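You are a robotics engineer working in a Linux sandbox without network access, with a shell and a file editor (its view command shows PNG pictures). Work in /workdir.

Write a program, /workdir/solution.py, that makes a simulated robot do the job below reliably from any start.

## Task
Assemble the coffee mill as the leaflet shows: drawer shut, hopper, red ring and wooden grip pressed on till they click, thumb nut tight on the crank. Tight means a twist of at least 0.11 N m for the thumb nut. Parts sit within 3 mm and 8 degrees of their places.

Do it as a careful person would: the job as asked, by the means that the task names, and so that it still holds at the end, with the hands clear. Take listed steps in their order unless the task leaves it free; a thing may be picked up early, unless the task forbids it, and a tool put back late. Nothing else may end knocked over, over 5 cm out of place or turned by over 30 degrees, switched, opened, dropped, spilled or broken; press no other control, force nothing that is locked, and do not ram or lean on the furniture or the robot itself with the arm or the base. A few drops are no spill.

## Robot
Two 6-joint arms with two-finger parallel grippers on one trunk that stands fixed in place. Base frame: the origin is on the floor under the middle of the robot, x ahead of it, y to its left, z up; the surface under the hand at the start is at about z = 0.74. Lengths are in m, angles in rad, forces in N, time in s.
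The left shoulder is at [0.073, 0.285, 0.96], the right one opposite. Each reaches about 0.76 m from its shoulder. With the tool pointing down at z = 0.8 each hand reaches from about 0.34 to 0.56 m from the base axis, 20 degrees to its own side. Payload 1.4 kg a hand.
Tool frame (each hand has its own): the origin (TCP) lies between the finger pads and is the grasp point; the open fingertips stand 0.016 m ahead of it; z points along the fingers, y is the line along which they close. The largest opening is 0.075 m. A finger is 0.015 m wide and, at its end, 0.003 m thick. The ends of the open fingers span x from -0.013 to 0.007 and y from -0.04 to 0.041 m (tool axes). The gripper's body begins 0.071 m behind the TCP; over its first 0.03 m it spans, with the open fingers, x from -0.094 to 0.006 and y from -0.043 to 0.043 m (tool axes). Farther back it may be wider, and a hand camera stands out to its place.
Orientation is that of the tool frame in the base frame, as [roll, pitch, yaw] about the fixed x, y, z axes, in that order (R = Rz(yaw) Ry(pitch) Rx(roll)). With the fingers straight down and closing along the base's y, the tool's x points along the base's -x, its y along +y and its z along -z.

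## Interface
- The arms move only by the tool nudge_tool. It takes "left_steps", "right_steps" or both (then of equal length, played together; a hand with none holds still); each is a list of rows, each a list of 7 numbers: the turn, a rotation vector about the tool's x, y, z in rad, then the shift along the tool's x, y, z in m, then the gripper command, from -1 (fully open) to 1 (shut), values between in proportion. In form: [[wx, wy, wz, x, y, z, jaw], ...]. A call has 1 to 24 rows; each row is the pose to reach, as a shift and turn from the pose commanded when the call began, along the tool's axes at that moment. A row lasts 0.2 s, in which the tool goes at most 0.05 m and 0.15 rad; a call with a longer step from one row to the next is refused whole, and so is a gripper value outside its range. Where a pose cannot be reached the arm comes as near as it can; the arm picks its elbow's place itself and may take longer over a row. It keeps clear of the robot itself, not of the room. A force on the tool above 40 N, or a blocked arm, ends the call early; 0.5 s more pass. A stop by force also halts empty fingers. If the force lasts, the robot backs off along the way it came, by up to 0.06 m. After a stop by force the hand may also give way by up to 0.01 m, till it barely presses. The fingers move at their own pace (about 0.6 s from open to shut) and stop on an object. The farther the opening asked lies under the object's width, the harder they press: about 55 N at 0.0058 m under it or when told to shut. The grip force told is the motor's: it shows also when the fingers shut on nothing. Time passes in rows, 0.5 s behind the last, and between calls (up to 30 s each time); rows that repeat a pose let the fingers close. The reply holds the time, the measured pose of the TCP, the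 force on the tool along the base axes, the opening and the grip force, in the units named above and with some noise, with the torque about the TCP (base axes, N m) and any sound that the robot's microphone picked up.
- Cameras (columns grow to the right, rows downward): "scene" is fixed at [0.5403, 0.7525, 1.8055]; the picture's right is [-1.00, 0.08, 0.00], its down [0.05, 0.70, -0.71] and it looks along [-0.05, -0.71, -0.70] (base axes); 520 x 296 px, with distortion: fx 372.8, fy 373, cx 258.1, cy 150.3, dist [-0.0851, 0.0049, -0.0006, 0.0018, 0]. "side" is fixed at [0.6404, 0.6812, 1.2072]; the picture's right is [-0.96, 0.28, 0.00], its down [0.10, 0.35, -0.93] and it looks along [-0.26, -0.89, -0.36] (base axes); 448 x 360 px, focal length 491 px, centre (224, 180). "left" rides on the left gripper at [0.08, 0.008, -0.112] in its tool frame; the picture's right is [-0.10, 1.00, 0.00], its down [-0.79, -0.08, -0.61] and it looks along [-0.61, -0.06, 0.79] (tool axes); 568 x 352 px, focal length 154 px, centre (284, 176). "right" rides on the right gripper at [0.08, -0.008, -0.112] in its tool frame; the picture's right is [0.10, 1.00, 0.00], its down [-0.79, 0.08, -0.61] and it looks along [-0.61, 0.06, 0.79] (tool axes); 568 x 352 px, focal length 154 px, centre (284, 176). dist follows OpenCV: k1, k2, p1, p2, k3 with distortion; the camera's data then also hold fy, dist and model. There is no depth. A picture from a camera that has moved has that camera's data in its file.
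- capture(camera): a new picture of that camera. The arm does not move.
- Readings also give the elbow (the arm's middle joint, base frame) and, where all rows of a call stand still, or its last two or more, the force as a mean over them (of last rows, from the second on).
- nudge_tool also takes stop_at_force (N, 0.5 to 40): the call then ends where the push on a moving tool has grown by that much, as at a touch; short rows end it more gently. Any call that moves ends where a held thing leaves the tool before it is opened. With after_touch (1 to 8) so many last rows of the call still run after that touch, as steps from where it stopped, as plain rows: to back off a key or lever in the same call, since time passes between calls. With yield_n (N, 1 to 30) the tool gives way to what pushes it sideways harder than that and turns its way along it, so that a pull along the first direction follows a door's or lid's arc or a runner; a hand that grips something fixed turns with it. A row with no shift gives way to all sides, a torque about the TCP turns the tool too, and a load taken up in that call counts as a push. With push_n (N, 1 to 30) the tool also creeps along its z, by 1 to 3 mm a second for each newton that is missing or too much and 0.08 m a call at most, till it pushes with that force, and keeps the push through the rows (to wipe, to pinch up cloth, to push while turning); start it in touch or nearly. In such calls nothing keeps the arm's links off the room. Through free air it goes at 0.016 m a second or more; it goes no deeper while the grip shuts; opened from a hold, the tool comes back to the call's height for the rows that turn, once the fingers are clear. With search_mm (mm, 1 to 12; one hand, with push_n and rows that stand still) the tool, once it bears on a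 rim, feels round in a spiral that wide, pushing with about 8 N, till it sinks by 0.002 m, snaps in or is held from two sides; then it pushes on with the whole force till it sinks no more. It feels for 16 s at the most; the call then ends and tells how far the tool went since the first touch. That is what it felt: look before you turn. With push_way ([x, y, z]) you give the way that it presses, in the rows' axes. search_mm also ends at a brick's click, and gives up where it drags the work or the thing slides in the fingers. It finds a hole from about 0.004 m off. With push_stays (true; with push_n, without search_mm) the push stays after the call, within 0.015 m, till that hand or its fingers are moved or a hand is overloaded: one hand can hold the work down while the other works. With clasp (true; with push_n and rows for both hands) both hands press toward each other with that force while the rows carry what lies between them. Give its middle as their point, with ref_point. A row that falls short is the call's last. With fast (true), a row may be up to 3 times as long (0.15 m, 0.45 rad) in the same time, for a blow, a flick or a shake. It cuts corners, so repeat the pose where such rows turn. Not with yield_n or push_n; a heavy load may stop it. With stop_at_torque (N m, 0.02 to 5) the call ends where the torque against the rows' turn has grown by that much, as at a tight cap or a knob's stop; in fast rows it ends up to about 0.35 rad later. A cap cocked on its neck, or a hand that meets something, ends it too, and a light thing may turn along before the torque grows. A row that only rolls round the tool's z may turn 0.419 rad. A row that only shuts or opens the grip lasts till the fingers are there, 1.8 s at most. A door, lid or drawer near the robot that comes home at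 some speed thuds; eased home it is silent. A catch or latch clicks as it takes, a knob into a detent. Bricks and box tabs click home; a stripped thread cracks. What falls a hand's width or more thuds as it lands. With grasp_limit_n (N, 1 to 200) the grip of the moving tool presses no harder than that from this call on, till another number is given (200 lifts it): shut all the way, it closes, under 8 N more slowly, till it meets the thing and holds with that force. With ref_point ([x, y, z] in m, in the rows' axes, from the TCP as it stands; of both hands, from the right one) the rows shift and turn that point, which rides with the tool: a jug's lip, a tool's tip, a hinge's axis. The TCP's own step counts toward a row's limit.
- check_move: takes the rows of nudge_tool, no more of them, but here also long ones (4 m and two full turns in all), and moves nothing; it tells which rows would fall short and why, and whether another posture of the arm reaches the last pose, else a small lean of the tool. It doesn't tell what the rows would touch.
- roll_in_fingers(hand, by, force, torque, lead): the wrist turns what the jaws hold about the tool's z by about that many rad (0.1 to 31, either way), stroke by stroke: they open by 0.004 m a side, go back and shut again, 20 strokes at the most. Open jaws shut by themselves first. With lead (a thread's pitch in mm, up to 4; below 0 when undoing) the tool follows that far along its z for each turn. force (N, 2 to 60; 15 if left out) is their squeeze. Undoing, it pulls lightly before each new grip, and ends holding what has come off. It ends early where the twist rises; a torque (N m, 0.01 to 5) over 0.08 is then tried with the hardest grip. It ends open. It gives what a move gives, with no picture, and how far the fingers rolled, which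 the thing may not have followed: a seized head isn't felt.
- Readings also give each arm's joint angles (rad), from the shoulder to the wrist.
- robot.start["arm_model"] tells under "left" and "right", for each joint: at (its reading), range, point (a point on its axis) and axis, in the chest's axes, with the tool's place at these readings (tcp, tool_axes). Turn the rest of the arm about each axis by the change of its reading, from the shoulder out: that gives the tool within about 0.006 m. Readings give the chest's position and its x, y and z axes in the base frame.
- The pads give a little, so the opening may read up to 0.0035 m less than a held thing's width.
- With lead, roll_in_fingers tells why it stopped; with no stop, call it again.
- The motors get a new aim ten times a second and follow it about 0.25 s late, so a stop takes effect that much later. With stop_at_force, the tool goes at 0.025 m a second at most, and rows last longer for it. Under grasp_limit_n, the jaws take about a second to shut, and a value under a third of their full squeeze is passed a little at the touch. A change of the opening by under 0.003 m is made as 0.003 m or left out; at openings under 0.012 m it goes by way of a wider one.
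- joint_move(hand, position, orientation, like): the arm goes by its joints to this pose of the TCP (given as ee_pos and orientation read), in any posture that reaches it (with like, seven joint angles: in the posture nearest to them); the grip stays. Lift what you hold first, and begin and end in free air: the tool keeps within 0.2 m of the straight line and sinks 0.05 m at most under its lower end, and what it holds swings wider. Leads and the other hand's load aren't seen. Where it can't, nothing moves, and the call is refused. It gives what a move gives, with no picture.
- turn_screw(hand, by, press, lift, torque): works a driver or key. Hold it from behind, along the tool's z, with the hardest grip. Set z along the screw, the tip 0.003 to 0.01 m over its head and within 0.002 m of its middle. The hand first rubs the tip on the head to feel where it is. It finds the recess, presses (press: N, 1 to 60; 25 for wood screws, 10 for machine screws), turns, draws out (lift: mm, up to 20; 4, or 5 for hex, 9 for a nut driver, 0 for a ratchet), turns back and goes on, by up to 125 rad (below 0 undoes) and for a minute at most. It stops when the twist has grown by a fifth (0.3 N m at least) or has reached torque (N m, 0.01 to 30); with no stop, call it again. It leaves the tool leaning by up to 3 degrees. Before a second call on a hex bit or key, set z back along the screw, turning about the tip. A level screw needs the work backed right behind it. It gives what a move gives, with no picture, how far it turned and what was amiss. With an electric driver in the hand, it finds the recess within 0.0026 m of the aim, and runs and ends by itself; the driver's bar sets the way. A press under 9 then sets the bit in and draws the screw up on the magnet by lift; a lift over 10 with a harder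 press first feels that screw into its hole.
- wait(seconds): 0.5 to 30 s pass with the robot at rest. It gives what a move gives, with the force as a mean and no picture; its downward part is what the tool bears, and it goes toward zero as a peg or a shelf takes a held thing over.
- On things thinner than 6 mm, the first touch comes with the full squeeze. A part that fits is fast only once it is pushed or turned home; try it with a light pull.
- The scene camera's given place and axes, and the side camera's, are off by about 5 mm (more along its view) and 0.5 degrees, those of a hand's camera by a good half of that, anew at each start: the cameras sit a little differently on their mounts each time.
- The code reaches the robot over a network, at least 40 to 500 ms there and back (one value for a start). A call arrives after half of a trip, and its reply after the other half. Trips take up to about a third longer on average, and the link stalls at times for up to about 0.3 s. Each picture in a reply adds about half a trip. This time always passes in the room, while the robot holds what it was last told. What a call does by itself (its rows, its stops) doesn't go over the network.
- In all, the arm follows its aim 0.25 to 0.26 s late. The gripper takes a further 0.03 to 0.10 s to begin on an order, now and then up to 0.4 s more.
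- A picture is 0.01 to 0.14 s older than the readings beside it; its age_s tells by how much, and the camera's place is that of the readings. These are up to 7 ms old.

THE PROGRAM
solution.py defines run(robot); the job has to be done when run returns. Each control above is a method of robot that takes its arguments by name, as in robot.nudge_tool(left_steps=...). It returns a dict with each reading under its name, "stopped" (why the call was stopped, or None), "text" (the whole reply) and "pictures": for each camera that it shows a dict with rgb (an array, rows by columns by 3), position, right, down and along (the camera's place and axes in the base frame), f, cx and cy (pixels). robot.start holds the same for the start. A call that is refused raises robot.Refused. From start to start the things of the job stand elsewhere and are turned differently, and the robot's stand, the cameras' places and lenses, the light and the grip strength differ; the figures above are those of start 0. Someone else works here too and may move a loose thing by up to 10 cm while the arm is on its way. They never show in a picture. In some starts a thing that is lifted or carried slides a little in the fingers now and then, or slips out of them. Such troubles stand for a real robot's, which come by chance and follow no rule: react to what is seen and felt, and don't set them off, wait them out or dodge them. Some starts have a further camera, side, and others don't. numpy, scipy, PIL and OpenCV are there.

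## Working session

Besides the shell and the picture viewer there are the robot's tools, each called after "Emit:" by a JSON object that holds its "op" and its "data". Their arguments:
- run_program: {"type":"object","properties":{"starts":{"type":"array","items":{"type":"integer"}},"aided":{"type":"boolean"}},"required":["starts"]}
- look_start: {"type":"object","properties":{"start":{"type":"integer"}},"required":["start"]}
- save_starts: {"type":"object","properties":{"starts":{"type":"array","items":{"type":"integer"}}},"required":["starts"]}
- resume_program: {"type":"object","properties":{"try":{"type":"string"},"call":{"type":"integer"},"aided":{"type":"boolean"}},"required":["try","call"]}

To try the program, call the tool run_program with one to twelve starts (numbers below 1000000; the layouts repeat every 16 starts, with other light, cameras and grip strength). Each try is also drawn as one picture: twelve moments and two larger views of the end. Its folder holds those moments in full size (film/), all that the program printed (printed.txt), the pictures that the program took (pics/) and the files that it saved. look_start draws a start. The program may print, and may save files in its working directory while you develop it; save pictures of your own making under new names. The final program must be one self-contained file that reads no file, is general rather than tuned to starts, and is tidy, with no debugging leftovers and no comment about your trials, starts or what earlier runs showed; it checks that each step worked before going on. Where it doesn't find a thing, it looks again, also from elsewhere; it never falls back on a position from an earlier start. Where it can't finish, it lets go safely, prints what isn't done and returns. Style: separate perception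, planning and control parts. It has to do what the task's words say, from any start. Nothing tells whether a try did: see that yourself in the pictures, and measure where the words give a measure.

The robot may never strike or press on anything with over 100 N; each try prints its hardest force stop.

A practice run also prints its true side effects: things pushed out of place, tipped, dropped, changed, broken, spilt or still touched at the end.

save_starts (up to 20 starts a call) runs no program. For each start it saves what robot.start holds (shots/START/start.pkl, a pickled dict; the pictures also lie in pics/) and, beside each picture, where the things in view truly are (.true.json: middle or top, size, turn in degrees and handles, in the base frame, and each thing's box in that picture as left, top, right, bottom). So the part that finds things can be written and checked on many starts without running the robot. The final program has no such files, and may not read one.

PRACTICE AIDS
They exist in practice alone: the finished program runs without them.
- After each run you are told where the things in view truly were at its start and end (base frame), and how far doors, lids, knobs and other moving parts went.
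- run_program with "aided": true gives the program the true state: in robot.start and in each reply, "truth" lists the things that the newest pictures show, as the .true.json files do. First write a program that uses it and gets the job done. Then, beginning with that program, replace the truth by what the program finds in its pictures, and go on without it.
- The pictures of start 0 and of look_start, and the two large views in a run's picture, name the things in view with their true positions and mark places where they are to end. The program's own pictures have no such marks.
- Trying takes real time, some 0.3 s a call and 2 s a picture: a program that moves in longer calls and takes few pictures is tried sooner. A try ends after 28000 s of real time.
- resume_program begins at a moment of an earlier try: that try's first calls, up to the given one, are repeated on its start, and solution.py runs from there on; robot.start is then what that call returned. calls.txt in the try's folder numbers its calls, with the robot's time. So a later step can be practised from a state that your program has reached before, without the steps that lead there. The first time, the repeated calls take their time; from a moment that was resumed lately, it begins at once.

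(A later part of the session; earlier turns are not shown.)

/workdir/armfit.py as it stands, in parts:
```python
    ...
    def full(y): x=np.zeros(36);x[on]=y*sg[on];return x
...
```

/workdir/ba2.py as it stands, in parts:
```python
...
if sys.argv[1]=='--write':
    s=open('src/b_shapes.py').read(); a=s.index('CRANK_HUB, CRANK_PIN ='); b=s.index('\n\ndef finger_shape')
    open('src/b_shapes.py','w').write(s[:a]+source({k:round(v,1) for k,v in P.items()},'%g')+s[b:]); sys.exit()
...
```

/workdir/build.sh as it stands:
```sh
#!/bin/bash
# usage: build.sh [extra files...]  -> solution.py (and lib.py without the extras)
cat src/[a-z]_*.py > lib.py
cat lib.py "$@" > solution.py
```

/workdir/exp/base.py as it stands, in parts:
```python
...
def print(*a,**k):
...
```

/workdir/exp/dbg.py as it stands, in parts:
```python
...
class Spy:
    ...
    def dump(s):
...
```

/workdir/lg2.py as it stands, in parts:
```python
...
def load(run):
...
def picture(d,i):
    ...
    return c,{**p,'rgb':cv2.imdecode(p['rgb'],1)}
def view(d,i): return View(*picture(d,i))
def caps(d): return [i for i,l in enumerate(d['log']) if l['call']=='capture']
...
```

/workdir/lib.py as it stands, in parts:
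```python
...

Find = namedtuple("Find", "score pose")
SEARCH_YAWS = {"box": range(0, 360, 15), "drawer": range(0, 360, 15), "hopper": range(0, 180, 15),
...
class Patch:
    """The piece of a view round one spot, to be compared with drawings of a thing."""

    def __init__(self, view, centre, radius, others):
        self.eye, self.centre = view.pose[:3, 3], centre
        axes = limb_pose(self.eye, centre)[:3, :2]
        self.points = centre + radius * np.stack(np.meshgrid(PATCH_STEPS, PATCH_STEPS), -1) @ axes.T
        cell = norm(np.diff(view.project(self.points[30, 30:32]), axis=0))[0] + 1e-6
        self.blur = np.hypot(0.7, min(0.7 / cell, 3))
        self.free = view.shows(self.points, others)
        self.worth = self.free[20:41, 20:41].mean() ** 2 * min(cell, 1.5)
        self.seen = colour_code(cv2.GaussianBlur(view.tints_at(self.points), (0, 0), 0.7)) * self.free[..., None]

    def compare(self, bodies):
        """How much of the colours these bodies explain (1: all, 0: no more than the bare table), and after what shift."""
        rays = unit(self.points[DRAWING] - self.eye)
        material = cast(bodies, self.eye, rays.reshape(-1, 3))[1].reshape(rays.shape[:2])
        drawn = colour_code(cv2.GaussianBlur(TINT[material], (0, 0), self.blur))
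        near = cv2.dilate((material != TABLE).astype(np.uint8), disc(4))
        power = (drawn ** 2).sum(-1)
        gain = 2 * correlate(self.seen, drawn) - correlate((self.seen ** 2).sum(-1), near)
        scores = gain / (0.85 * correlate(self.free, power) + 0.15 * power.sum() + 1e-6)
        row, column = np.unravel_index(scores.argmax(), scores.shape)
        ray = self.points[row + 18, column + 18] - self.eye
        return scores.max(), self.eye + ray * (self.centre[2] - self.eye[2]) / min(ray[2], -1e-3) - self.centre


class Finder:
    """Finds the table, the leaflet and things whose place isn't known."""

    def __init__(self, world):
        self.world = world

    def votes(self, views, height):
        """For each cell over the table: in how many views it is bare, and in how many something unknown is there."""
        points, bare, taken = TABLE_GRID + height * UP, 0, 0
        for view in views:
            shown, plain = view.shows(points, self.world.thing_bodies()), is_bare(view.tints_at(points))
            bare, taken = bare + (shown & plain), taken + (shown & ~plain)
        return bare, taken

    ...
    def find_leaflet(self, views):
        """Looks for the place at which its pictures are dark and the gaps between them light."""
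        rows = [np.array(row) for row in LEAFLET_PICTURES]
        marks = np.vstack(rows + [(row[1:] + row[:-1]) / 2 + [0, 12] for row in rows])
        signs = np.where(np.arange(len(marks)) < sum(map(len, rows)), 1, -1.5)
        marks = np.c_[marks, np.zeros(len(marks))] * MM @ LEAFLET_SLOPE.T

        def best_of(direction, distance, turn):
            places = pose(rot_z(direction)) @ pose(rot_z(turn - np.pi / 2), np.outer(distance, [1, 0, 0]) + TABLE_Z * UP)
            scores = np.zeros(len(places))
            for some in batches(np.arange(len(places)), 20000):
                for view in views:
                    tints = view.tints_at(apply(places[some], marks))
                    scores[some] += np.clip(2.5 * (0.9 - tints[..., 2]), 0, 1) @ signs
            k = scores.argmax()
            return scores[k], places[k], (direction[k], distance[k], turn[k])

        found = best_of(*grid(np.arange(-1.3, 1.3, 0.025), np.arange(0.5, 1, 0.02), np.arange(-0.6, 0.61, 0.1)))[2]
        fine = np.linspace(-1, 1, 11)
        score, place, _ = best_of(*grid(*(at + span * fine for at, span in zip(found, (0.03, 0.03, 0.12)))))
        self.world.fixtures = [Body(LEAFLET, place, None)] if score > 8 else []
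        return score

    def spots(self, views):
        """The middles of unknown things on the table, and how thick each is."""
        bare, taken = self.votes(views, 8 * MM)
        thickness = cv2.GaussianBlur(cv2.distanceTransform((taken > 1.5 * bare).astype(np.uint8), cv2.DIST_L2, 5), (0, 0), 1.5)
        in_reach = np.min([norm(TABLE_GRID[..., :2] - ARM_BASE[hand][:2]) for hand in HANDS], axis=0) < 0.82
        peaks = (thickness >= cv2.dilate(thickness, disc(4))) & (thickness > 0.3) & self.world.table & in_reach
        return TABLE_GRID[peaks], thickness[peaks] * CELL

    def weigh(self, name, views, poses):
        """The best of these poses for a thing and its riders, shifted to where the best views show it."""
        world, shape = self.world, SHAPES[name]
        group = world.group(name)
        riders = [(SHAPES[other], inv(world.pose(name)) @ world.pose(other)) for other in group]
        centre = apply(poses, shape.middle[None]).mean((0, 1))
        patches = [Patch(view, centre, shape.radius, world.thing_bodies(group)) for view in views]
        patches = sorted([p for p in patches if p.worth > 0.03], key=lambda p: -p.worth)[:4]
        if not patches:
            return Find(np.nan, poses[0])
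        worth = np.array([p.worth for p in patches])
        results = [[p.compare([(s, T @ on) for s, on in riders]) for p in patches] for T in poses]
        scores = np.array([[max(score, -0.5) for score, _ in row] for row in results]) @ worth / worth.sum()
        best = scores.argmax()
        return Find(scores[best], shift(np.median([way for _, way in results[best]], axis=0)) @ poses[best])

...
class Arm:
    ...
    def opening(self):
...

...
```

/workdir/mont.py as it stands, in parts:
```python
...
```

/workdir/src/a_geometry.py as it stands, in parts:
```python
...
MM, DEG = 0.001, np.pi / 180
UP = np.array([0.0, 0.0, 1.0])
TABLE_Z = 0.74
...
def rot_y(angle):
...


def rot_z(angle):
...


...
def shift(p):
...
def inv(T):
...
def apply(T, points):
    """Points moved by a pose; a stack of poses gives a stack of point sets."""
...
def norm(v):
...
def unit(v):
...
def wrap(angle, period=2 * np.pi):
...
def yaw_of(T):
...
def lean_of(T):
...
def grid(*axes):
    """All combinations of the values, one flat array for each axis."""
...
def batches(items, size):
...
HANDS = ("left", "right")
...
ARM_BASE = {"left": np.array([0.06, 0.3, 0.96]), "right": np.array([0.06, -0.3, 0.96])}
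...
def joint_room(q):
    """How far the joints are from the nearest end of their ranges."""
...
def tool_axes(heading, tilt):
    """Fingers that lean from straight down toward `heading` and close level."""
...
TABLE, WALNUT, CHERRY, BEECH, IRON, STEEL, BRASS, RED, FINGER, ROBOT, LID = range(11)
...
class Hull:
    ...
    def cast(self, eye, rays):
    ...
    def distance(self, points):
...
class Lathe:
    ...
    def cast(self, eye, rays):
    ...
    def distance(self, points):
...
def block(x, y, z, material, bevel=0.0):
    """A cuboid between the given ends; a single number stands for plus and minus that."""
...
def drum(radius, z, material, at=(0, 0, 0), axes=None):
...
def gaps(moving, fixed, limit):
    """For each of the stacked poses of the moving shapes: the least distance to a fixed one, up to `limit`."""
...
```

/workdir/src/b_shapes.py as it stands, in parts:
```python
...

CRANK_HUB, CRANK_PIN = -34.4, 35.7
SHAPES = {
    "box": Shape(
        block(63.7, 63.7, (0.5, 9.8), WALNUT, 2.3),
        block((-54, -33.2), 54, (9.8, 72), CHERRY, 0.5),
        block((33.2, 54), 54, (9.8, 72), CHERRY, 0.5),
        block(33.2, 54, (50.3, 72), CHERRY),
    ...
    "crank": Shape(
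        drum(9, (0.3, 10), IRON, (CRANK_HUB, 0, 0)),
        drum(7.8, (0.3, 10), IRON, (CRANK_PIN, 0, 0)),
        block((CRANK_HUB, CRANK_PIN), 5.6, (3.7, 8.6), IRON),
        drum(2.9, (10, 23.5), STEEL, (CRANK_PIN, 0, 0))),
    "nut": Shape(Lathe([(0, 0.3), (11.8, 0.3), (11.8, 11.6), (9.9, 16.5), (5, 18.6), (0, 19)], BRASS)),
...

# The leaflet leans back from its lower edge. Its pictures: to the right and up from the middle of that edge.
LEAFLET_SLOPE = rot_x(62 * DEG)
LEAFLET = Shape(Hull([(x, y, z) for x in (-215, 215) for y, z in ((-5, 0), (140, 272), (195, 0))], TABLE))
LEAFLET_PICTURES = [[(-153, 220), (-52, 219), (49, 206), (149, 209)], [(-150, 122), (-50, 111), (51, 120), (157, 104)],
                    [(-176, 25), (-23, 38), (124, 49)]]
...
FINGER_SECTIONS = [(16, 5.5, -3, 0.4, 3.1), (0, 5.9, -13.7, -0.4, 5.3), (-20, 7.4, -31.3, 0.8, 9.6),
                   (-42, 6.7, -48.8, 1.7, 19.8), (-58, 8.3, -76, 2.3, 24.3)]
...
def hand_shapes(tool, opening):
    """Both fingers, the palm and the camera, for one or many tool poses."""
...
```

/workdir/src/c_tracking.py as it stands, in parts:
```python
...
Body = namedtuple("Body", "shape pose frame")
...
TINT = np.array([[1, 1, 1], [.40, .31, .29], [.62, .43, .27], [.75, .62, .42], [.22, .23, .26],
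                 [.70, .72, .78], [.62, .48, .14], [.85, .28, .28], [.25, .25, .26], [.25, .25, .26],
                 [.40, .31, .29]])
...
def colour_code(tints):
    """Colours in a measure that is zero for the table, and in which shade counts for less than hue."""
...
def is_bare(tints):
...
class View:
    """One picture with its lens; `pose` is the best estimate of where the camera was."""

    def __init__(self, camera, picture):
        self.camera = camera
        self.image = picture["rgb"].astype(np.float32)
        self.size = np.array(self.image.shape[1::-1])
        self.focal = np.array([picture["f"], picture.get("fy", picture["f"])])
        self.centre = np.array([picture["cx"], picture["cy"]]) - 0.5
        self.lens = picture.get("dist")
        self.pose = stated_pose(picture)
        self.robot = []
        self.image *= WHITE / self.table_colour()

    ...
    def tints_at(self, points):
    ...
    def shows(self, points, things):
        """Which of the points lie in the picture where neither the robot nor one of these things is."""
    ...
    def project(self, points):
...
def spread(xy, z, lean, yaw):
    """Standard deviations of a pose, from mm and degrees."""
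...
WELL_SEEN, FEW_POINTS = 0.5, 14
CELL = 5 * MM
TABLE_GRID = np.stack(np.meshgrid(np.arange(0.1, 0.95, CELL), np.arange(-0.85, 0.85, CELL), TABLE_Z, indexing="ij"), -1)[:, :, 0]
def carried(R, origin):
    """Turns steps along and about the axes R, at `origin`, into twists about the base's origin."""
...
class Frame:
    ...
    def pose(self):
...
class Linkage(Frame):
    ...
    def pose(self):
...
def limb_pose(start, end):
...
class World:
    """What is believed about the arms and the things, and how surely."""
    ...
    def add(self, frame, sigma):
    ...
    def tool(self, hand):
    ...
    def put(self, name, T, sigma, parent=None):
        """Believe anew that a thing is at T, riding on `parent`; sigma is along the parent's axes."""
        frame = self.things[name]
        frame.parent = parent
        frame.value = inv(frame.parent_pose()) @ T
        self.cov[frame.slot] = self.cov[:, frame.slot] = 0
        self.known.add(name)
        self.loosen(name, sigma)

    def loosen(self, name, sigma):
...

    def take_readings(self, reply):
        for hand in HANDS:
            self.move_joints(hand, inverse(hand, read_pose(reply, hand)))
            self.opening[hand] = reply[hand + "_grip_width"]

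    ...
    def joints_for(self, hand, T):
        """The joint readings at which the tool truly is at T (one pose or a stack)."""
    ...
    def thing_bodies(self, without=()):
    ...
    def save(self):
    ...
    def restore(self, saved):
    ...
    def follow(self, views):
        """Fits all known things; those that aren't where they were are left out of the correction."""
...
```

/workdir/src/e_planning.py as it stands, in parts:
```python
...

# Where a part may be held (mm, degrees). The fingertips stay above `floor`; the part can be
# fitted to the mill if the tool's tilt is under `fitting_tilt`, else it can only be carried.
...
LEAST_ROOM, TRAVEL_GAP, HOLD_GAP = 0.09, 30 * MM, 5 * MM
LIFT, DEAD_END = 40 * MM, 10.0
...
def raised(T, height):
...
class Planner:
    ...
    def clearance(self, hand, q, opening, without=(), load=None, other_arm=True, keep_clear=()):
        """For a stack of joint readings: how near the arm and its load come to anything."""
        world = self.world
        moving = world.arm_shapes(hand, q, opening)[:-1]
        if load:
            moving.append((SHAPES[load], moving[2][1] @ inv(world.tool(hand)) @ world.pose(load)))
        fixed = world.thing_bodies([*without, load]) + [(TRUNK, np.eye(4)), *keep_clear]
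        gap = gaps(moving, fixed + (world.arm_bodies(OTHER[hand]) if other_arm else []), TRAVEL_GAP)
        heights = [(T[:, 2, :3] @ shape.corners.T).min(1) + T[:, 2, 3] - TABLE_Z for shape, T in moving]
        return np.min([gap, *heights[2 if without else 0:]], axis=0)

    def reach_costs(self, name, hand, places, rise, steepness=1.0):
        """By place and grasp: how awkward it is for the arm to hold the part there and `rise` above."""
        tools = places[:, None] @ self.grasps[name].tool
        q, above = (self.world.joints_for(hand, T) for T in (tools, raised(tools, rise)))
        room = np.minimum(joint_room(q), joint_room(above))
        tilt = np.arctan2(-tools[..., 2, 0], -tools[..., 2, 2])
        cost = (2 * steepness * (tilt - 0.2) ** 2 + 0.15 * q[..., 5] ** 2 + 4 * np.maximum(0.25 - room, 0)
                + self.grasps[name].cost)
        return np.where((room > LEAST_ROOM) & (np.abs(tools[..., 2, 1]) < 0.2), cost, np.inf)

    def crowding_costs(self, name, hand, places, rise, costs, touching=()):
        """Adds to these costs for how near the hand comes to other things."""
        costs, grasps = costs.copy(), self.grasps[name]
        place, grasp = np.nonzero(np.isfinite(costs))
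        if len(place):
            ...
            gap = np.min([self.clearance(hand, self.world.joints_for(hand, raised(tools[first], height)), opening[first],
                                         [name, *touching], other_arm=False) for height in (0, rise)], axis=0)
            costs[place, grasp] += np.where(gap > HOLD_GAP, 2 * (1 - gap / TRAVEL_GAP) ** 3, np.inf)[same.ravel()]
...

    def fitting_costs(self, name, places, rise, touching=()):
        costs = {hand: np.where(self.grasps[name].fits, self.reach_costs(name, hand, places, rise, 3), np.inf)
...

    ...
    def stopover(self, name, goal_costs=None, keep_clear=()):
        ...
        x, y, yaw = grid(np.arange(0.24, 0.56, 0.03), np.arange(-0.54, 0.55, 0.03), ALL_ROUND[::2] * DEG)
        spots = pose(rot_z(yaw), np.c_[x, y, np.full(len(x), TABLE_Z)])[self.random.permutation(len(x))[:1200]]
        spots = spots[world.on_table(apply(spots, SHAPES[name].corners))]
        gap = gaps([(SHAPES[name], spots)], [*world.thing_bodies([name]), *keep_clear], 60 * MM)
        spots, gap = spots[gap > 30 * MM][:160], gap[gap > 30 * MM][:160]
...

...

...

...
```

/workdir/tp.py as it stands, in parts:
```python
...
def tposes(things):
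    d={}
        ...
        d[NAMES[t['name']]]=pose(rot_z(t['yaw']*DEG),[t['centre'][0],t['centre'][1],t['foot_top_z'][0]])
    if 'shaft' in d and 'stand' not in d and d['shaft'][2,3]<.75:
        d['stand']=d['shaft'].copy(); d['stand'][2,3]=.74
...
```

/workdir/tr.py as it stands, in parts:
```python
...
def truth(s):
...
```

```bash
cd /workdir && cp -r src src_v1 && python3 - <<'E'
import re
def sub(path, old, new, count=1):
    s=open(path).read(); assert old in s, (path, old); open(path,'w').write(s.replace(old,new,count))

# ---- shapes: the crank's origin is its hub; resting poses
sub('src/b_shapes.py','CRANK_HUB, CRANK_PIN = -34.4, 35.7','CRANK_LENGTH = 70.1')
sub('src/b_shapes.py','''        drum(9, (0.3, 10), IRON, (CRANK_HUB, 0, 0)),
        drum(7.8, (0.3, 10), IRON, (CRANK_PIN, 0, 0)),
        block((CRANK_HUB, CRANK_PIN), 5.6, (3.7, 8.6), IRON),
        drum(2.9, (10, 23.5), STEEL, (CRANK_PIN, 0, 0))),''','''        drum(9, (0.3, 10), IRON),
        drum(7.8, (0.3, 10), IRON, (CRANK_LENGTH, 0, 0)),
        block((0, CRANK_LENGTH), 5.6, (3.7, 8.6), IRON),
        drum(2.9, (10, 23.5), STEEL, (CRANK_LENGTH, 0, 0))),''')
sub('src/b_shapes.py','''
# The leaflet leans''','''WEIGHT = {"box": 8.6, "drawer": 0.6, "burr": 0.8, "shaft": 0.7, "hopper": 1.5, "ring": 0.1, "crank": 0.5, "nut": 0.4,
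          "grip": 0.1}
TOPPLED = {"shaft": 95.6 * DEG, "grip": 80.5 * DEG, "ring": 90 * DEG, "nut": 90 * DEG}
SHAFT_IN_STAND = shift([0, 0, 5 * MM])


def resting(name, lean=0.0):
    """The pose in which a thing rests on a plane, with its middle over the origin."""
    shape, R = SHAPES[name], rot_y(lean)
    return pose(R, -np.r_[(R @ shape.middle)[:2], (shape.corners @ R[2]).min() if lean else 0])


# The leaflet leans''')

# ---- tracking
sub('src/c_tracking.py','''    def __init__(self, camera, picture):
        self.camera = camera
''','''    def __init__(self, camera, picture, readings):
        self.camera, self.readings = camera, readings
''')
sub('src/c_tracking.py','''        self.known.add(name)
        self.loosen(name, sigma)
''','''        self.known.update(self.group(name))
        self.loosen(name, sigma)

    def forget(self, name):
        self.known.difference_update(self.group(name))

    def loose(self):
        """The things that are neither held nor ride on another."""
        return [name for name, frame in self.things.items() if frame.parent is None]

    def missing(self):
        return [name for name in self.loose() if name not in self.known]

    def holder(self, name):
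        return next((hand for hand in HANDS if self.things[name].parent is self.tools[hand]), None)
''')
sub('src/c_tracking.py','''    def take_readings(self, reply):
''','''    def take_readings(self, reply):
        self.readings = reply
''')
E
cat > src/d_finding.py <<'E'

# ======================================================================================
# Perception: finding things by their colours
# ======================================================================================

Find = namedtuple("Find", "score pose")
SEARCH_YAWS = {"box": range(0, 90, 10), "drawer": range(0, 360, 15), "hopper": range(0, 180, 15),
               "stand": range(0, 90, 15), "crank": range(0, 360, 12), "burr": range(0, 180, 15)}
PATCH_STEPS, DRAWING = np.arange(-30, 31) / 14, np.s_[12:-12, 12:-12]


def disc(radius):
    return cv2.getStructuringElement(cv2.MORPH_ELLIPSE, (2 * radius + 1,) * 2)


def correlate(image, pattern):
    return cv2.matchTemplate(image.astype(np.float32), pattern.astype(np.float32), cv2.TM_CCORR)


class Patch:
    """The piece of a view round one spot, to be compared with drawings of a thing."""

    def __init__(self, view, centre, radius, others):
        self.eye, self.centre = view.pose[:3, 3], centre
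        axes = limb_pose(self.eye, centre)[:3, :2]
        self.points = centre + radius * np.stack(np.meshgrid(PATCH_STEPS, PATCH_STEPS), -1) @ axes.T
        cell = norm(np.diff(view.project(self.points[30, 30:32]), axis=0))[0] + 1e-6
        self.blur = np.hypot(0.7, min(0.7 / cell, 3))
        self.free = view.shows(self.points, others)
        self.worth = self.free[20:41, 20:41].mean() ** 2 * min(cell, 1.5)
        self.seen = colour_code(cv2.GaussianBlur(view.tints_at(self.points), (0, 0), 0.7)) * self.free[..., None]

    def compare(self, bodies):
        """How much of the colours these bodies explain (1: all, 0: no more than the bare table), and after what shift."""
        rays = unit(self.points[DRAWING] - self.eye)
        material = cast(bodies, self.eye, rays.reshape(-1, 3))[1].reshape(rays.shape[:2])
        drawn = colour_code(cv2.GaussianBlur(TINT[material], (0, 0), self.blur))
        near = cv2.dilate((material != TABLE).astype(np.uint8), disc(4))
        power = (drawn ** 2).sum(-1)
        gain = 2 * correlate(self.seen, drawn) - correlate((self.seen ** 2).sum(-1), near)
        scores = gain / (0.85 * correlate(self.free, power) + 0.15 * power.sum() + 1e-6)
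        row, column = np.unravel_index(scores.argmax(), scores.shape)
        ray = self.points[row + 18, column + 18] - self.eye
        return scores.max(), self.eye + ray * (self.centre[2] - self.eye[2]) / min(ray[2], -1e-3) - self.centre


class Finder:
    """Finds the table, the leaflet and things whose place isn't known."""

    def __init__(self, world):
        self.world = world

    def votes(self, views, height):
        """For each cell over the table: in how many views it is bare, and in how many something unknown is there."""
        points, bare, taken = TABLE_GRID + height * UP, 0, 0
        for view in views:
            shown, plain = view.shows(points, self.world.thing_bodies()), is_bare(view.tints_at(points))
            bare, taken = bare + (shown & plain), taken + (shown & ~plain)
        return bare, taken

    def map_table(self, views):
        bare, taken = self.votes(views, 0)
        _, labels = cv2.connectedComponents(cv2.morphologyEx((bare > taken).astype(np.uint8), cv2.MORPH_OPEN, disc(3)))
        top = np.pad(labels == np.bincount(labels[labels > 0], minlength=2).argmax(), 40).astype(np.uint8)
        self.world.table = cv2.erode(cv2.dilate(top, disc(30)), disc(33))[40:-40, 40:-40] > 0

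    def find_leaflet(self, views):
        """Looks for the place at which its pictures are dark and the gaps between them light."""
        rows = [np.array(row) for row in LEAFLET_PICTURES]
        marks = np.vstack(rows + [(row[1:] + row[:-1]) / 2 + [0, 12] for row in rows])
        signs = np.where(np.arange(len(marks)) < sum(map(len, rows)), 1, -1.5)
        marks = np.c_[marks, np.zeros(len(marks))] * MM @ LEAFLET_SLOPE.T

        def best_of(direction, distance, turn):
            places = pose(rot_z(direction)) @ pose(rot_z(turn - np.pi / 2), np.outer(distance, [1, 0, 0]) + TABLE_Z * UP)
            scores = np.zeros(len(places))
            for some in batches(np.arange(len(places)), 20000):
                for view in views:
                    tints = view.tints_at(apply(places[some], marks))
                    scores[some] += np.clip(2.5 * (0.9 - tints[..., 2]), 0, 1) @ signs
            k = scores.argmax()
            return scores[k], places[k], (direction[k], distance[k], turn[k])

        found = best_of(*grid(np.arange(-1.3, 1.3, 0.025), np.arange(0.5, 1, 0.02), np.arange(-0.6, 0.61, 0.1)))[2]
        fine = np.linspace(-1, 1, 11)
        score, place, _ = best_of(*grid(*(at + span * fine for at, span in zip(found, (0.03, 0.03, 0.12)))))
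        self.world.fixtures = [Body(LEAFLET, place, None)] if score > 3 * len(views) else []

    def spots(self, views):
        """The middles of unknown things on the table, and how thick each is."""
        bare, taken = self.votes(views, 8 * MM)
        thickness = cv2.distanceTransform((taken > 1.5 * bare).astype(np.uint8), cv2.DIST_L2, 5)
        thickness = cv2.GaussianBlur(thickness, (0, 0), 1.5)
        in_reach = np.min([norm(TABLE_GRID[..., :2] - ARM_BASE[hand][:2]) for hand in HANDS], axis=0) < 0.82
        peaks = (thickness >= cv2.dilate(thickness, disc(4))) & (thickness > 0.3) & self.world.table & in_reach
        return TABLE_GRID[peaks], thickness[peaks] * CELL

    def weigh(self, name, views, poses):
        """The best of these poses for a thing and its riders, shifted to where the best views show it."""
        world, shape = self.world, SHAPES[name]
        group = world.group(name)
        riders = [(SHAPES[other], inv(world.pose(name)) @ world.pose(other)) for other in group]
        centre = apply(poses, shape.middle[None]).mean((0, 1))
        patches = [Patch(view, centre, shape.radius, world.thing_bodies(group)) for view in views]
        patches = sorted([p for p in patches if p.worth > 0.03], key=lambda p: -p.worth)[:4]
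        if not patches:
            return Find(np.nan, poses[0])
        worth = np.array([p.worth for p in patches])
        results = [[p.compare([(s, T @ on) for s, on in riders]) for p in patches] for T in poses]
        scores = np.array([[max(score, -0.5) for score, _ in row] for row in results]) @ worth / worth.sum()
        best = scores.argmax()
        return Find(scores[best], shift(np.median([way for _, way in results[best]], axis=0)) @ poses[best])

    def search(self, name, views, spots):
        """The likeliest pose of a thing, upright or toppled, at one of the spots."""
        shape, finds = SHAPES[name], [Find(0, np.eye(4))]
        for lean in {0, TOPPLED.get(name, 0)}:
            yaws = np.array(range(0, 360, 15) if lean else SEARCH_YAWS.get(name, [0])) * DEG
            rest = resting(name, lean)
            rough = [self.weigh(name, views, pose(rot_z(yaws[::2]), spot) @ rest) for spot, thickness in zip(*spots)
                     if 0.25 * shape.half[:2].min() < thickness + 2 * MM < 1.3 * shape.radius]
            finds += [self.weigh(name, views, pose(rot_z(yaws), (f.pose @ inv(rest))[:3, 3]) @ rest)
                      for f in sorted([f for f in rough if f.score > 0], key=lambda f: -f.score)[:3]]
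        return max(finds, key=lambda f: f.score)

    def quarter_turn(self, views):
        """The turn that the box's pose needs for its front to be the side with the dark opening."""
        box, turns = self.world.pose("box"), pose(rot_z(np.arange(4) * np.pi / 2))
        marks = np.array([(-15, -54.5, 42), (0, -54.5, 42), (15, -54.5, 42), (-44, -54.5, 36), (44, -54.5, 36)]) * MM
        points, darkness = apply(box @ turns, marks), np.zeros(4)
        for view in views:
            faced = -((box @ turns)[:, :3, 1] * unit(view.pose[:3, 3] - points[:, 1])).sum(1) > 0.35
            faced &= view.shows(points, self.world.thing_bodies(["box"])).all(1)
            light = np.log(view.tints_at(points)[..., 0] + 0.05)
            darkness += faced * (light[:, 3:].min(1) - light[:, :3].mean(1) - 0.15)
        return turns[darkness.argmax()]


# ======================================================================================
# Perception: looking
# ======================================================================================

SURELY_SEEN, LIKELY, CERTAIN = 0.7, 0.45, 0.8
LANDMARKS, SMALL_THINGS = ("box", "hopper", "drawer"), ("stand", "ring", "nut", "grip", "crank", "burr", "shaft")


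class Lookout:
    """Takes pictures and keeps the belief in step with them."""

    def __init__(self, robot, world):
        self.robot, self.world, self.finder = robot, world, Finder(world)
        self.fixed_cameras = [name for name in world.cameras if name not in HANDS]
        self.matches = {}

    def shoot(self, *cameras):
        return [View(name, self.robot.capture(camera=name)["pictures"][name], self.world.readings) for name in cameras]

    def look(self, *cameras):
        """Follows the known things in new pictures, also if they have slid a little, and forgets those that are gone."""
        world, views = self.world, self.shoot(*cameras)
        before = world.save()
        self.matches = world.follow(views)
        for name in SHAPES:
            if self.matches.get(name, 1) < SURELY_SEEN and (world.holder(name) or name in world.loose()):
                unmoved = world.save()
                world.restore(before)
                world.loosen(name, spread(3, 4, 5, 5) if world.holder(name) else spread(6, 0, 0, 6))
                loosened, matches = world.save(), world.follow(views)
                if matches.get(name, 0) > max(self.matches[name] + 0.12, 0.6):
                    before, self.matches = loosened, matches
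                else:
                    world.restore(unmoved)
        for name in world.loose():
            if self.matches.get(name, 1) < SURELY_SEEN and self.is_gone(name, views):
                world.forget(name)
        return views

    def is_gone(self, name, views):
        place = self.world.pose(name)
        find = self.finder.weigh(name, views, place[None])
        return find.score < 0.25 or norm(find.pose[:3, 3] - place[:3, 3]) > 5 * MM + 0.1 * SHAPES[name].radius

    def review(self, views):
        """Fits the belief to earlier pictures; tells how well each thing matched in most of them."""
        now, matches = self.world.readings, {}
        for view in views:
            self.world.take_readings(view.readings)
            for name, match in self.world.follow([view]).items():
                matches.setdefault(name, []).append(match)
        self.world.take_readings(now)
        return {name: np.median(values) for name, values in matches.items()}

    def take_stock(self, views):
        """First bearings. The big things are found in single pictures; they bring the cameras into line for the rest."""
        world, finder = self.world, self.finder
        world.put("shaft", SHAFT_IN_STAND, spread(0.5, 0.3, 0.7, 3), world.things["stand"])
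        world.forget("stand")
        self.review(views)
        finder.map_table(views)
        for name in LANDMARKS:
            best, source = Find(LIKELY, None), None
            for view in views:
                find = finder.search(name, [view], finder.spots([view])) if best.score < CERTAIN else best
                best, source = (find, view) if find.score > best.score else (best, source)
            if source:
                world.put(name, best.pose, spread(8, 0.1, 0.02, 8))
                if self.review([source] + views).get(name, 0) < WELL_SEEN:
                    world.forget(name)
        finder.find_leaflet(views)
        finder.map_table(views)
        self.face_box(views)
        self.locate(views)

    def face_box(self, views):
        if "box" in self.world.known:
            self.world.things["box"].value = self.world.pose("box") @ self.finder.quarter_turn(views)

    def locate(self, views):
        """Looks for the missing things in these pictures."""
        world, found = self.world, []
        for name in LANDMARKS + SMALL_THINGS:
            if name in world.missing():
                score, place = self.finder.search(name, views, self.finder.spots(views))
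                if score > LIKELY:
                    if name in ("box", "stand"):
                        turn = yaw_of(world.pose(name)) - yaw_of(place)
                        place = place @ pose(rot_z(turn - wrap(turn, np.pi / 2)))
                    world.put(name, place, spread(5, 0.1, 0.02, 8))
                    found.append(name)
        matches = self.review(views) if found else {}
        for name in found:
            if matches.get(name, 1) < 0.4:
                world.forget(name)
E
cat > t7.py <<'E'
import sys,time
from lg2 import *
PER={'stand':90,'hopper':180,'burr':180,'ring':1,'nut':1,'grip':1}
def survey(d,log=print,n=27):
    w=World(d['start']); L=Lookout(None,w); truth={}
    views=[]; last=d['start']
    for i,l in enumerate(d['log'][:n]):
        truth.update(tposes(l['reply'].get('truth') or []))
        if l['call']=='capture': views.append(View(*picture(d,i),last))
        else: last=l['reply']
    views+=[View(c,p,d['start']) for c,p in d['start']['pictures'].items()]
    views.sort(key=lambda v:v.camera!='scene'); w.take_readings(last)
    out=[]; search=L.finder.search
    def spy(n,vs,sp):
        f=search(n,vs,sp); out.append('%s%.2f'%(n[:2],f.score)); return f
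    L.finder.search=spy
    def err(n,T): return '%s %.0f/%.0f'%(n[:2],norm(T[:2,3]-truth[n][:2,3])*1e3,wrap(yaw_of(T)-yaw_of(truth[n]),PER.get(n,360)*DEG)/DEG)+('!LEAN' if lean_of(T)>.3 else '')
    t0=time.time(); L.take_stock(views)
    log(' '.join(out),'t %.0f'%(time.time()-t0),len(w.fixtures),'|',' '.join(err(n,w.pose(n)) for n in SHAPES if n in w.known and n!='shaft'),w.missing())
    return w,views
if __name__=='__main__':
    for s in sys.argv[1:]:
        print(s,end=' '); w,views=survey(load(f'019_start{s}'))
        w.readings={k:v for k,v in w.readings.items() if k!='pictures'}
        pickle.dump(dict(table=w.table,fix=[b.pose for b in w.fixtures],poses={n:w.pose(n) for n in w.known}),open(f'v/world{s}.pkl','wb'))
E
python3 - <<'E'
s=open('/workdir/tp.py').read()
s=s.replace("    if 'shaft' in d and","    if 'crank' in d: d['crank']=d['crank']@shift([-.0344,0,0])\n    if 'shaft' in d and")
open('/workdir/tp.py','w').write(s)
s=open('/workdir/lg2.py').read()
s=s.replace("return View(*picture(d,i))","return View(*picture(d,i),([d['start']]+[l['reply'] for l in d['log'][:i] if l['call']!='capture'])[-1])")
open('/workdir/lg2.py','w').write(s)
E
./build.sh; export OMP_NUM_THREADS=1; (python3 t7.py 16 17 18 19 20 21 > v/a.txt 2>&1 & python3 t7.py 22 23 24 25 26 27 > v/b.txt 2>&1; wait); cat v/a.txt v/b.txt
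```

```text
Traceback (most recent call last):
  File "/workdir/t7.py", line 2, in <module>
    from lg2 import *
  File "/workdir/lg2.py", line 2, in <module>
    from tp import *
  File "/workdir/tp.py", line 2, in <module>
    from lib import *
  File "/workdir/lib.py", line 1186, in <module>
    "crank": [Grip((CRANK_HUB, 0, 6), 2, ALONG_X, 18.6, 40, 0.3, 40), Grip((-14, 0, 7), 2, (0, 180), 11.4, 34, 0, 40)],
                    ^^^^^^^^^
NameError: name 'CRANK_HUB' is not defined
Traceback (most recent call last):
  File "/workdir/t7.py", line 2, in <module>
    from lg2 import *
  File "/workdir/lg2.py", line 2, in <module>
    from tp import *
  File "/workdir/tp.py", line 2, in <module>
    from lib import *
  File "/workdir/lib.py", line 1186, in <module>
    "crank": [Grip((CRANK_HUB, 0, 6), 2, ALONG_X, 18.6, 40, 0.3, 40), Grip((-14, 0, 7), 2, (0, 180), 11.4, 34, 0, 40)],
                    ^^^^^^^^^
NameError: name 'CRANK_HUB' is not defined
```

```bash
cd /workdir && cat > sub.py <<'E'
def sub(path, old, new, count=1):
    s=open(path).read(); assert old in s, (path, old); open(path,'w').write(s.replace(old,new,count))
def between(path, start, end, new):
    s=open(path).read(); a=s.index(start); b=s.index(end,a) if end else len(s); open(path,'w').write(s[:a]+new+s[b:])
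E
python3 - <<'E'
from sub import *
P='src/e_planning.py'
between(P,'# Where a part may be held','# ======================================================================================\n# Planning: transfers','''# Where a part may be held (mm, degrees). The fingertips go up to `bite` beyond the point and stay above
# `floor`. The part can be fitted to the mill if the tool's tilt is under `fitting_tilt`, else only carried.
# With `rim`, the hand is rolled a quarter turn and pinches the near side of a rim of that radius.
Grip = namedtuple("Grip", "point floor headings width opening cost fitting_tilt bite rim", defaults=(0, 14, 0))
ALL_ROUND = np.arange(0, 360, 15)
ALONG_X, ALONG_Y, ASKEW = (0, 180), (90, 270), (15, 30, 150, 165, 195, 210, 330, 345)
GRIPS = {
    "box": [Grip((0, 0, 91), 86, ALL_ROUND[np.abs(ALL_ROUND % 180 - 90) > 25], 54.8, 75, 0)],
    "drawer": [*(Grip((x, -35.2, 33), 22, ALONG_X, 11.6, 30, 0, 40) for x in (-17, 17)),
               *(Grip((x, y, 34), 18, ALONG_Y, 4, 26, cost) for x in (-30, 30) for y, cost in ((5, 0.3), (48, 0.8))),
               *(Grip((x, 57.5, 34), 18, ALONG_X, 4, 26, 0.7) for x in (-15, 15))],
    "burr": [Grip((0, 0, 16.5), 12, ALL_ROUND, 37.6, 58, 0, 50)],
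    "shaft": [Grip((0, 0, 84), 60, ALL_ROUND, 8, 32, 0, 65), Grip((0, 0, 64), 50, ALONG_X, 8, 32, 0.5, 70, 6)],
    "hopper": [Grip((0, 0, 55), 42, ALONG_X, 17.4, 38, 0, 35), Grip((0, 0, 55), 42, ASKEW, 17.4, 38, 0.5),
               Grip((-21, 0, 55), 46, (0,), 9.4, 28, 1), Grip((21, 0, 55), 46, (180,), 9.4, 28, 1),
               Grip((0, 0, 48.5), 30, ALL_ROUND, 4, 26, 2, 0, 6, 42.3)],
    "ring": [Grip((0, 0, 7), 2, ALL_ROUND, 29, 50, 0, 35, 10)],
    "crank": [Grip((0, 0, 6), 2, ALONG_X, 18.6, 40, 0.3, 40), Grip((20, 0, 7), 2, ALONG_X, 11.4, 34, 0, 40),
              Grip((0, 0, 6), 2, ASKEW, 18.6, 40, 0.6)],
    "nut": [Grip((0, 0, 7), 2.5, ALL_ROUND, 23.4, 44, 0, 1, 9)],
    "grip": [Grip((0, 0, 26), 14, ALL_ROUND, 29.8, 50, 0, 35, 11)],
}
Grasp = namedtuple("Grasp", "tool width opening cost fits")
TILTS, RIM_TILTS = np.arange(-66, 67, 6) * DEG, np.arange(30, 53, 3) * DEG
FINGER_RIM = np.array([(x, y, z) for z, *xs, _, _ in FINGER_SECTIONS[:4] for x in xs for y in (-15, 15)]) * MM


def grasps_of(name):
    """Tool poses in the part's frame at which the open hand clears the part."""
    found = []
    for grip in GRIPS[name]:
        heading, tilt, roll = grid(np.array(grip.headings) * DEG, *((RIM_TILTS, [-90, 90]) if grip.rim else (TILTS, [0])))
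        R = tool_axes(heading, tilt) @ rot_z(roll * DEG)
        depth = grip.point[2] - grip.floor - 5.5 * np.abs(np.sin(tilt))
        overlap = np.clip(depth / np.cos(tilt), 4, grip.bite)
        lift = np.maximum(overlap * np.cos(tilt) - depth, 0)
        p = grip.point - grip.rim * rot_z(heading)[..., 0] - (16 - overlap)[:, None] * R[..., 2] + lift[:, None] * UP
        cost = grip.cost + 20 * (tilt - RIM_TILTS[0]) ** 2 * (grip.rim > 0)
        found.append([pose(R, p * MM), *np.outer([grip.width * MM, grip.opening * MM], np.ones(len(p))), cost,
                      np.abs(tilt) < grip.fitting_tilt * DEG])
    grasps = Grasp(*map(np.concatenate, zip(*found)))
    clear = gaps(hand_shapes(grasps.tool, grasps.opening), [(SHAPES[name], np.eye(4))], 3 * MM) > 1.4 * MM
    return Grasp(*(a[clear] for a in grasps))


''')
between(P,'    def reach_costs(','    def crowding_costs(','''    def reach_costs(self, name, hand, places, rise, steepness=1.0):
        """By place and grasp: how awkward it is for the arm to hold the part there and `rise` above."""
        grasps = self.grasps[name]
        tools = places[:, None] @ grasps.tool
        q, above = (self.world.joints_for(hand, T) for T in (tools, raised(tools, rise)))
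        room = np.minimum(joint_room(q), joint_room(above))
        tilt = np.arctan2(-tools[..., 2, 0], -tools[..., 2, 2])
        cost = 2 * steepness * (tilt - 0.2) ** 2 + 0.15 * q[..., 5] ** 2 + 4 * np.maximum(0.25 - room, 0) + grasps.cost
        level = np.abs(tools[..., 2, 1] - grasps.tool[:, 2, 1]) < 0.2
        over_table = (tools[..., 2, :3] @ FINGER_RIM.T).min(-1) + tools[..., 2, 3] > TABLE_Z + 0.5 * MM
        return np.where((room > LEAST_ROOM) & level & over_table, cost, np.inf)

''')
between(P,'    def fitting_costs(','    def best_of(','''    def fitting_costs(self, name, places, rise, touching=(), hands=HANDS):
        costs = {hand: self.reach_costs(name, hand, places, rise, 3) for hand in HANDS}
        costs = {hand: np.where(self.grasps[name].fits & (hand in hands), costs[hand], np.inf) for hand in HANDS}
        return {hand: self.crowding_costs(name, hand, places, rise, costs[hand], touching) for hand in HANDS}

    def pick_costs(self, name):
        """By hand and grasp. For a part that is held already, only the present grasp counts."""
        place, holder = self.world.pose(name)[None], self.world.holder(name)
        if holder:
            miss = np.abs((place @ self.grasps[name].tool - self.world.tool(holder)) * [1, 1, 1, 50]).sum((1, 2))
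            return {hand: np.where((miss == miss.min()) & (hand == holder), 0, np.inf)[None] for hand in HANDS}
        return {hand: self.crowding_costs(name, hand, place, LIFT, self.reach_costs(name, hand, place, LIFT, 0.3))
                for hand in HANDS}

''')
sub(P,"[name, *touching], other_arm=False)","[*self.world.group(name), *touching], other_arm=False)")
sub(P,"world.thing_bodies([*without, load])","world.thing_bodies([*without, *(world.group(load) if load else [])])")
sub(P,'''        spots = pose(rot_z(yaw), np.c_[x, y, np.full(len(x), TABLE_Z)])[self.random.permutation(len(x))[:1200]]
''','''        spots = pose(rot_z(yaw), np.c_[x, y, np.full(len(x), TABLE_Z)])[self.random.permutation(len(x))[:1200]]
        spots = spots @ resting(name, TOPPLED[name] if name == "shaft" else 0)
''')
E
./build.sh; export OMP_NUM_THREADS=1; (python3 t7.py 16 17 18 19 20 21 > v/a.txt 2>&1 & python3 t7.py 22 23 24 25 26 27 > v/b.txt 2>&1; wait); cat v/a.txt v/b.txt
```

```text
16 bo0.86 ho0.89 dr0.89 st0.91 ri0.90 nu0.90 gr0.92 cr0.87 bu0.79 t 22 1 | bo 5/0 dr 5/-0 bu 3/0 st 4/-1 ho 7/0 ri 10/-0 cr 6/0 nu 8/-0 gr 9/0 []
17 bo0.86 ho0.79 ho0.79 ho0.80 ho0.79 ho0.80 ho0.78 ho0.82 dr0.63 dr0.64 dr0.64 dr0.65 dr0.64 dr0.65 dr0.93 st0.92 ri0.91 nu0.88 gr0.89 cr0.87 bu0.55 t 31 1 | bo 3/0 dr 5/-0 bu 3/-0 st 2/-0 ho 2/0 ri 5/-0 cr 5/0 nu 4/-0 gr 1/-0 []
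18 bo0.93 ho0.85 dr0.76 dr0.83 st0.94 ri0.93 nu0.83 gr0.88 cr0.90 bu0.79 t 27 1 | bo 8/0 dr 8/-0 bu 8/1 st 9/0 ho 7/0 ri 8/-0 cr 8/0 nu 6/-0!LEAN gr 7/-0 []
19 bo0.94 ho0.87 dr0.86 st0.92 ri0.90 nu0.88 gr0.90 cr0.86 bu0.67 t 25 1 | bo 6/-0 dr 5/-0 bu 5/0 st 6/1 ho 10/-0 ri 6/0 cr 7/-0 nu 8/0 gr 10/0 []
20 bo0.85 ho0.86 dr0.76 dr0.76 dr0.76 dr0.76 dr0.76 dr0.69 dr0.91 st0.93 ri0.89 nu0.95 gr0.90 cr0.93 bu0.71 t 29 1 | bo 2/-0 dr 2/-0 bu 2/0 st 1/-0 ho 3/-1 ri 3/0 cr 3/-0 nu 5/0!LEAN gr 2/0 []
21 bo0.45 bo0.45 bo0.44 bo0.48 bo0.75 bo0.78 bo0.78 bo0.80 ho0.85 dr0.50 dr0.50 dr0.50 dr0.45 dr0.45 dr0.78 dr0.93 st0.95 ri0.92 nu0.87 gr0.89 cr0.90 bu0.79 t 34 1 | bo 8/-1 dr 7/-0 bu 8/2 st 8/-1 ho 10/-1 ri 10/-0 cr 10/2 nu 9/-0!LEAN gr 7/-0 []
22 bo0.74 bo0.83 ho0.87 dr0.39 dr0.39 dr0.91 st0.93 ri0.87 nu0.89 gr0.89 cr0.89 bu0.85 t 22 1 | bo 5/0 dr 5/0 bu 4/-1 st 5/0 ho 4/-0 ri 5/0 cr 5/0 nu 4/0 gr 4/-0 []
23 bo0.89 ho0.85 dr0.87 st0.92 ri0.90 nu0.91 gr0.88 cr0.92 bu0.82 t 24 1 | bo 6/0 dr 7/0 bu 5/0 st 7/-0 ho 6/0 ri 6/-0 cr 6/0 nu 5/-0 gr 5/0 []
24 bo0.84 ho0.81 dr0.78 dr0.78 dr0.77 dr0.78 dr0.76 dr0.69 dr0.91 st0.91 ri0.93 nu0.90 gr0.89 cr0.89 bu0.62 t 32 1 | bo 4/-1 dr 3/0 bu 1/-1 st 3/-0 ho 5/-0 ri 3/-0 cr 5/0 nu 6/-0 gr 6/-0 []
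25 bo0.89 ho0.87 dr0.81 st0.95 ri0.90 nu0.85 gr0.89 cr0.94 bu0.78 t 27 1 | bo 0/-0 dr 3/1 bu 2/2 st 2/0 ho 2/-1 ri 1/0 cr 3/0 nu 6/0!LEAN gr 3/-0 []
26 bo0.90 ho0.84 dr0.65 dr0.58 dr0.63 dr0.70 dr0.79 dr0.55 dr0.90 st0.94 ri0.90 nu0.89 gr0.91 cr0.86 bu0.71 t 31 1 | bo 2/0 dr 4/1 bu 5/0 st 4/1 ho 2/-0 ri 0/-0 cr 1/-0 nu 1/-0 gr 1/0 []
27 bo0.91 ho0.90 dr0.86 st0.94 ri0.91 nu0.90 gr0.91 cr0.86 bu0.77 t 26 1 | bo 3/-0 dr 5/0 bu 4/0 st 3/0 ho 4/0 ri 3/-0 cr 4/-0 nu 5/0 gr 4/0 []
```

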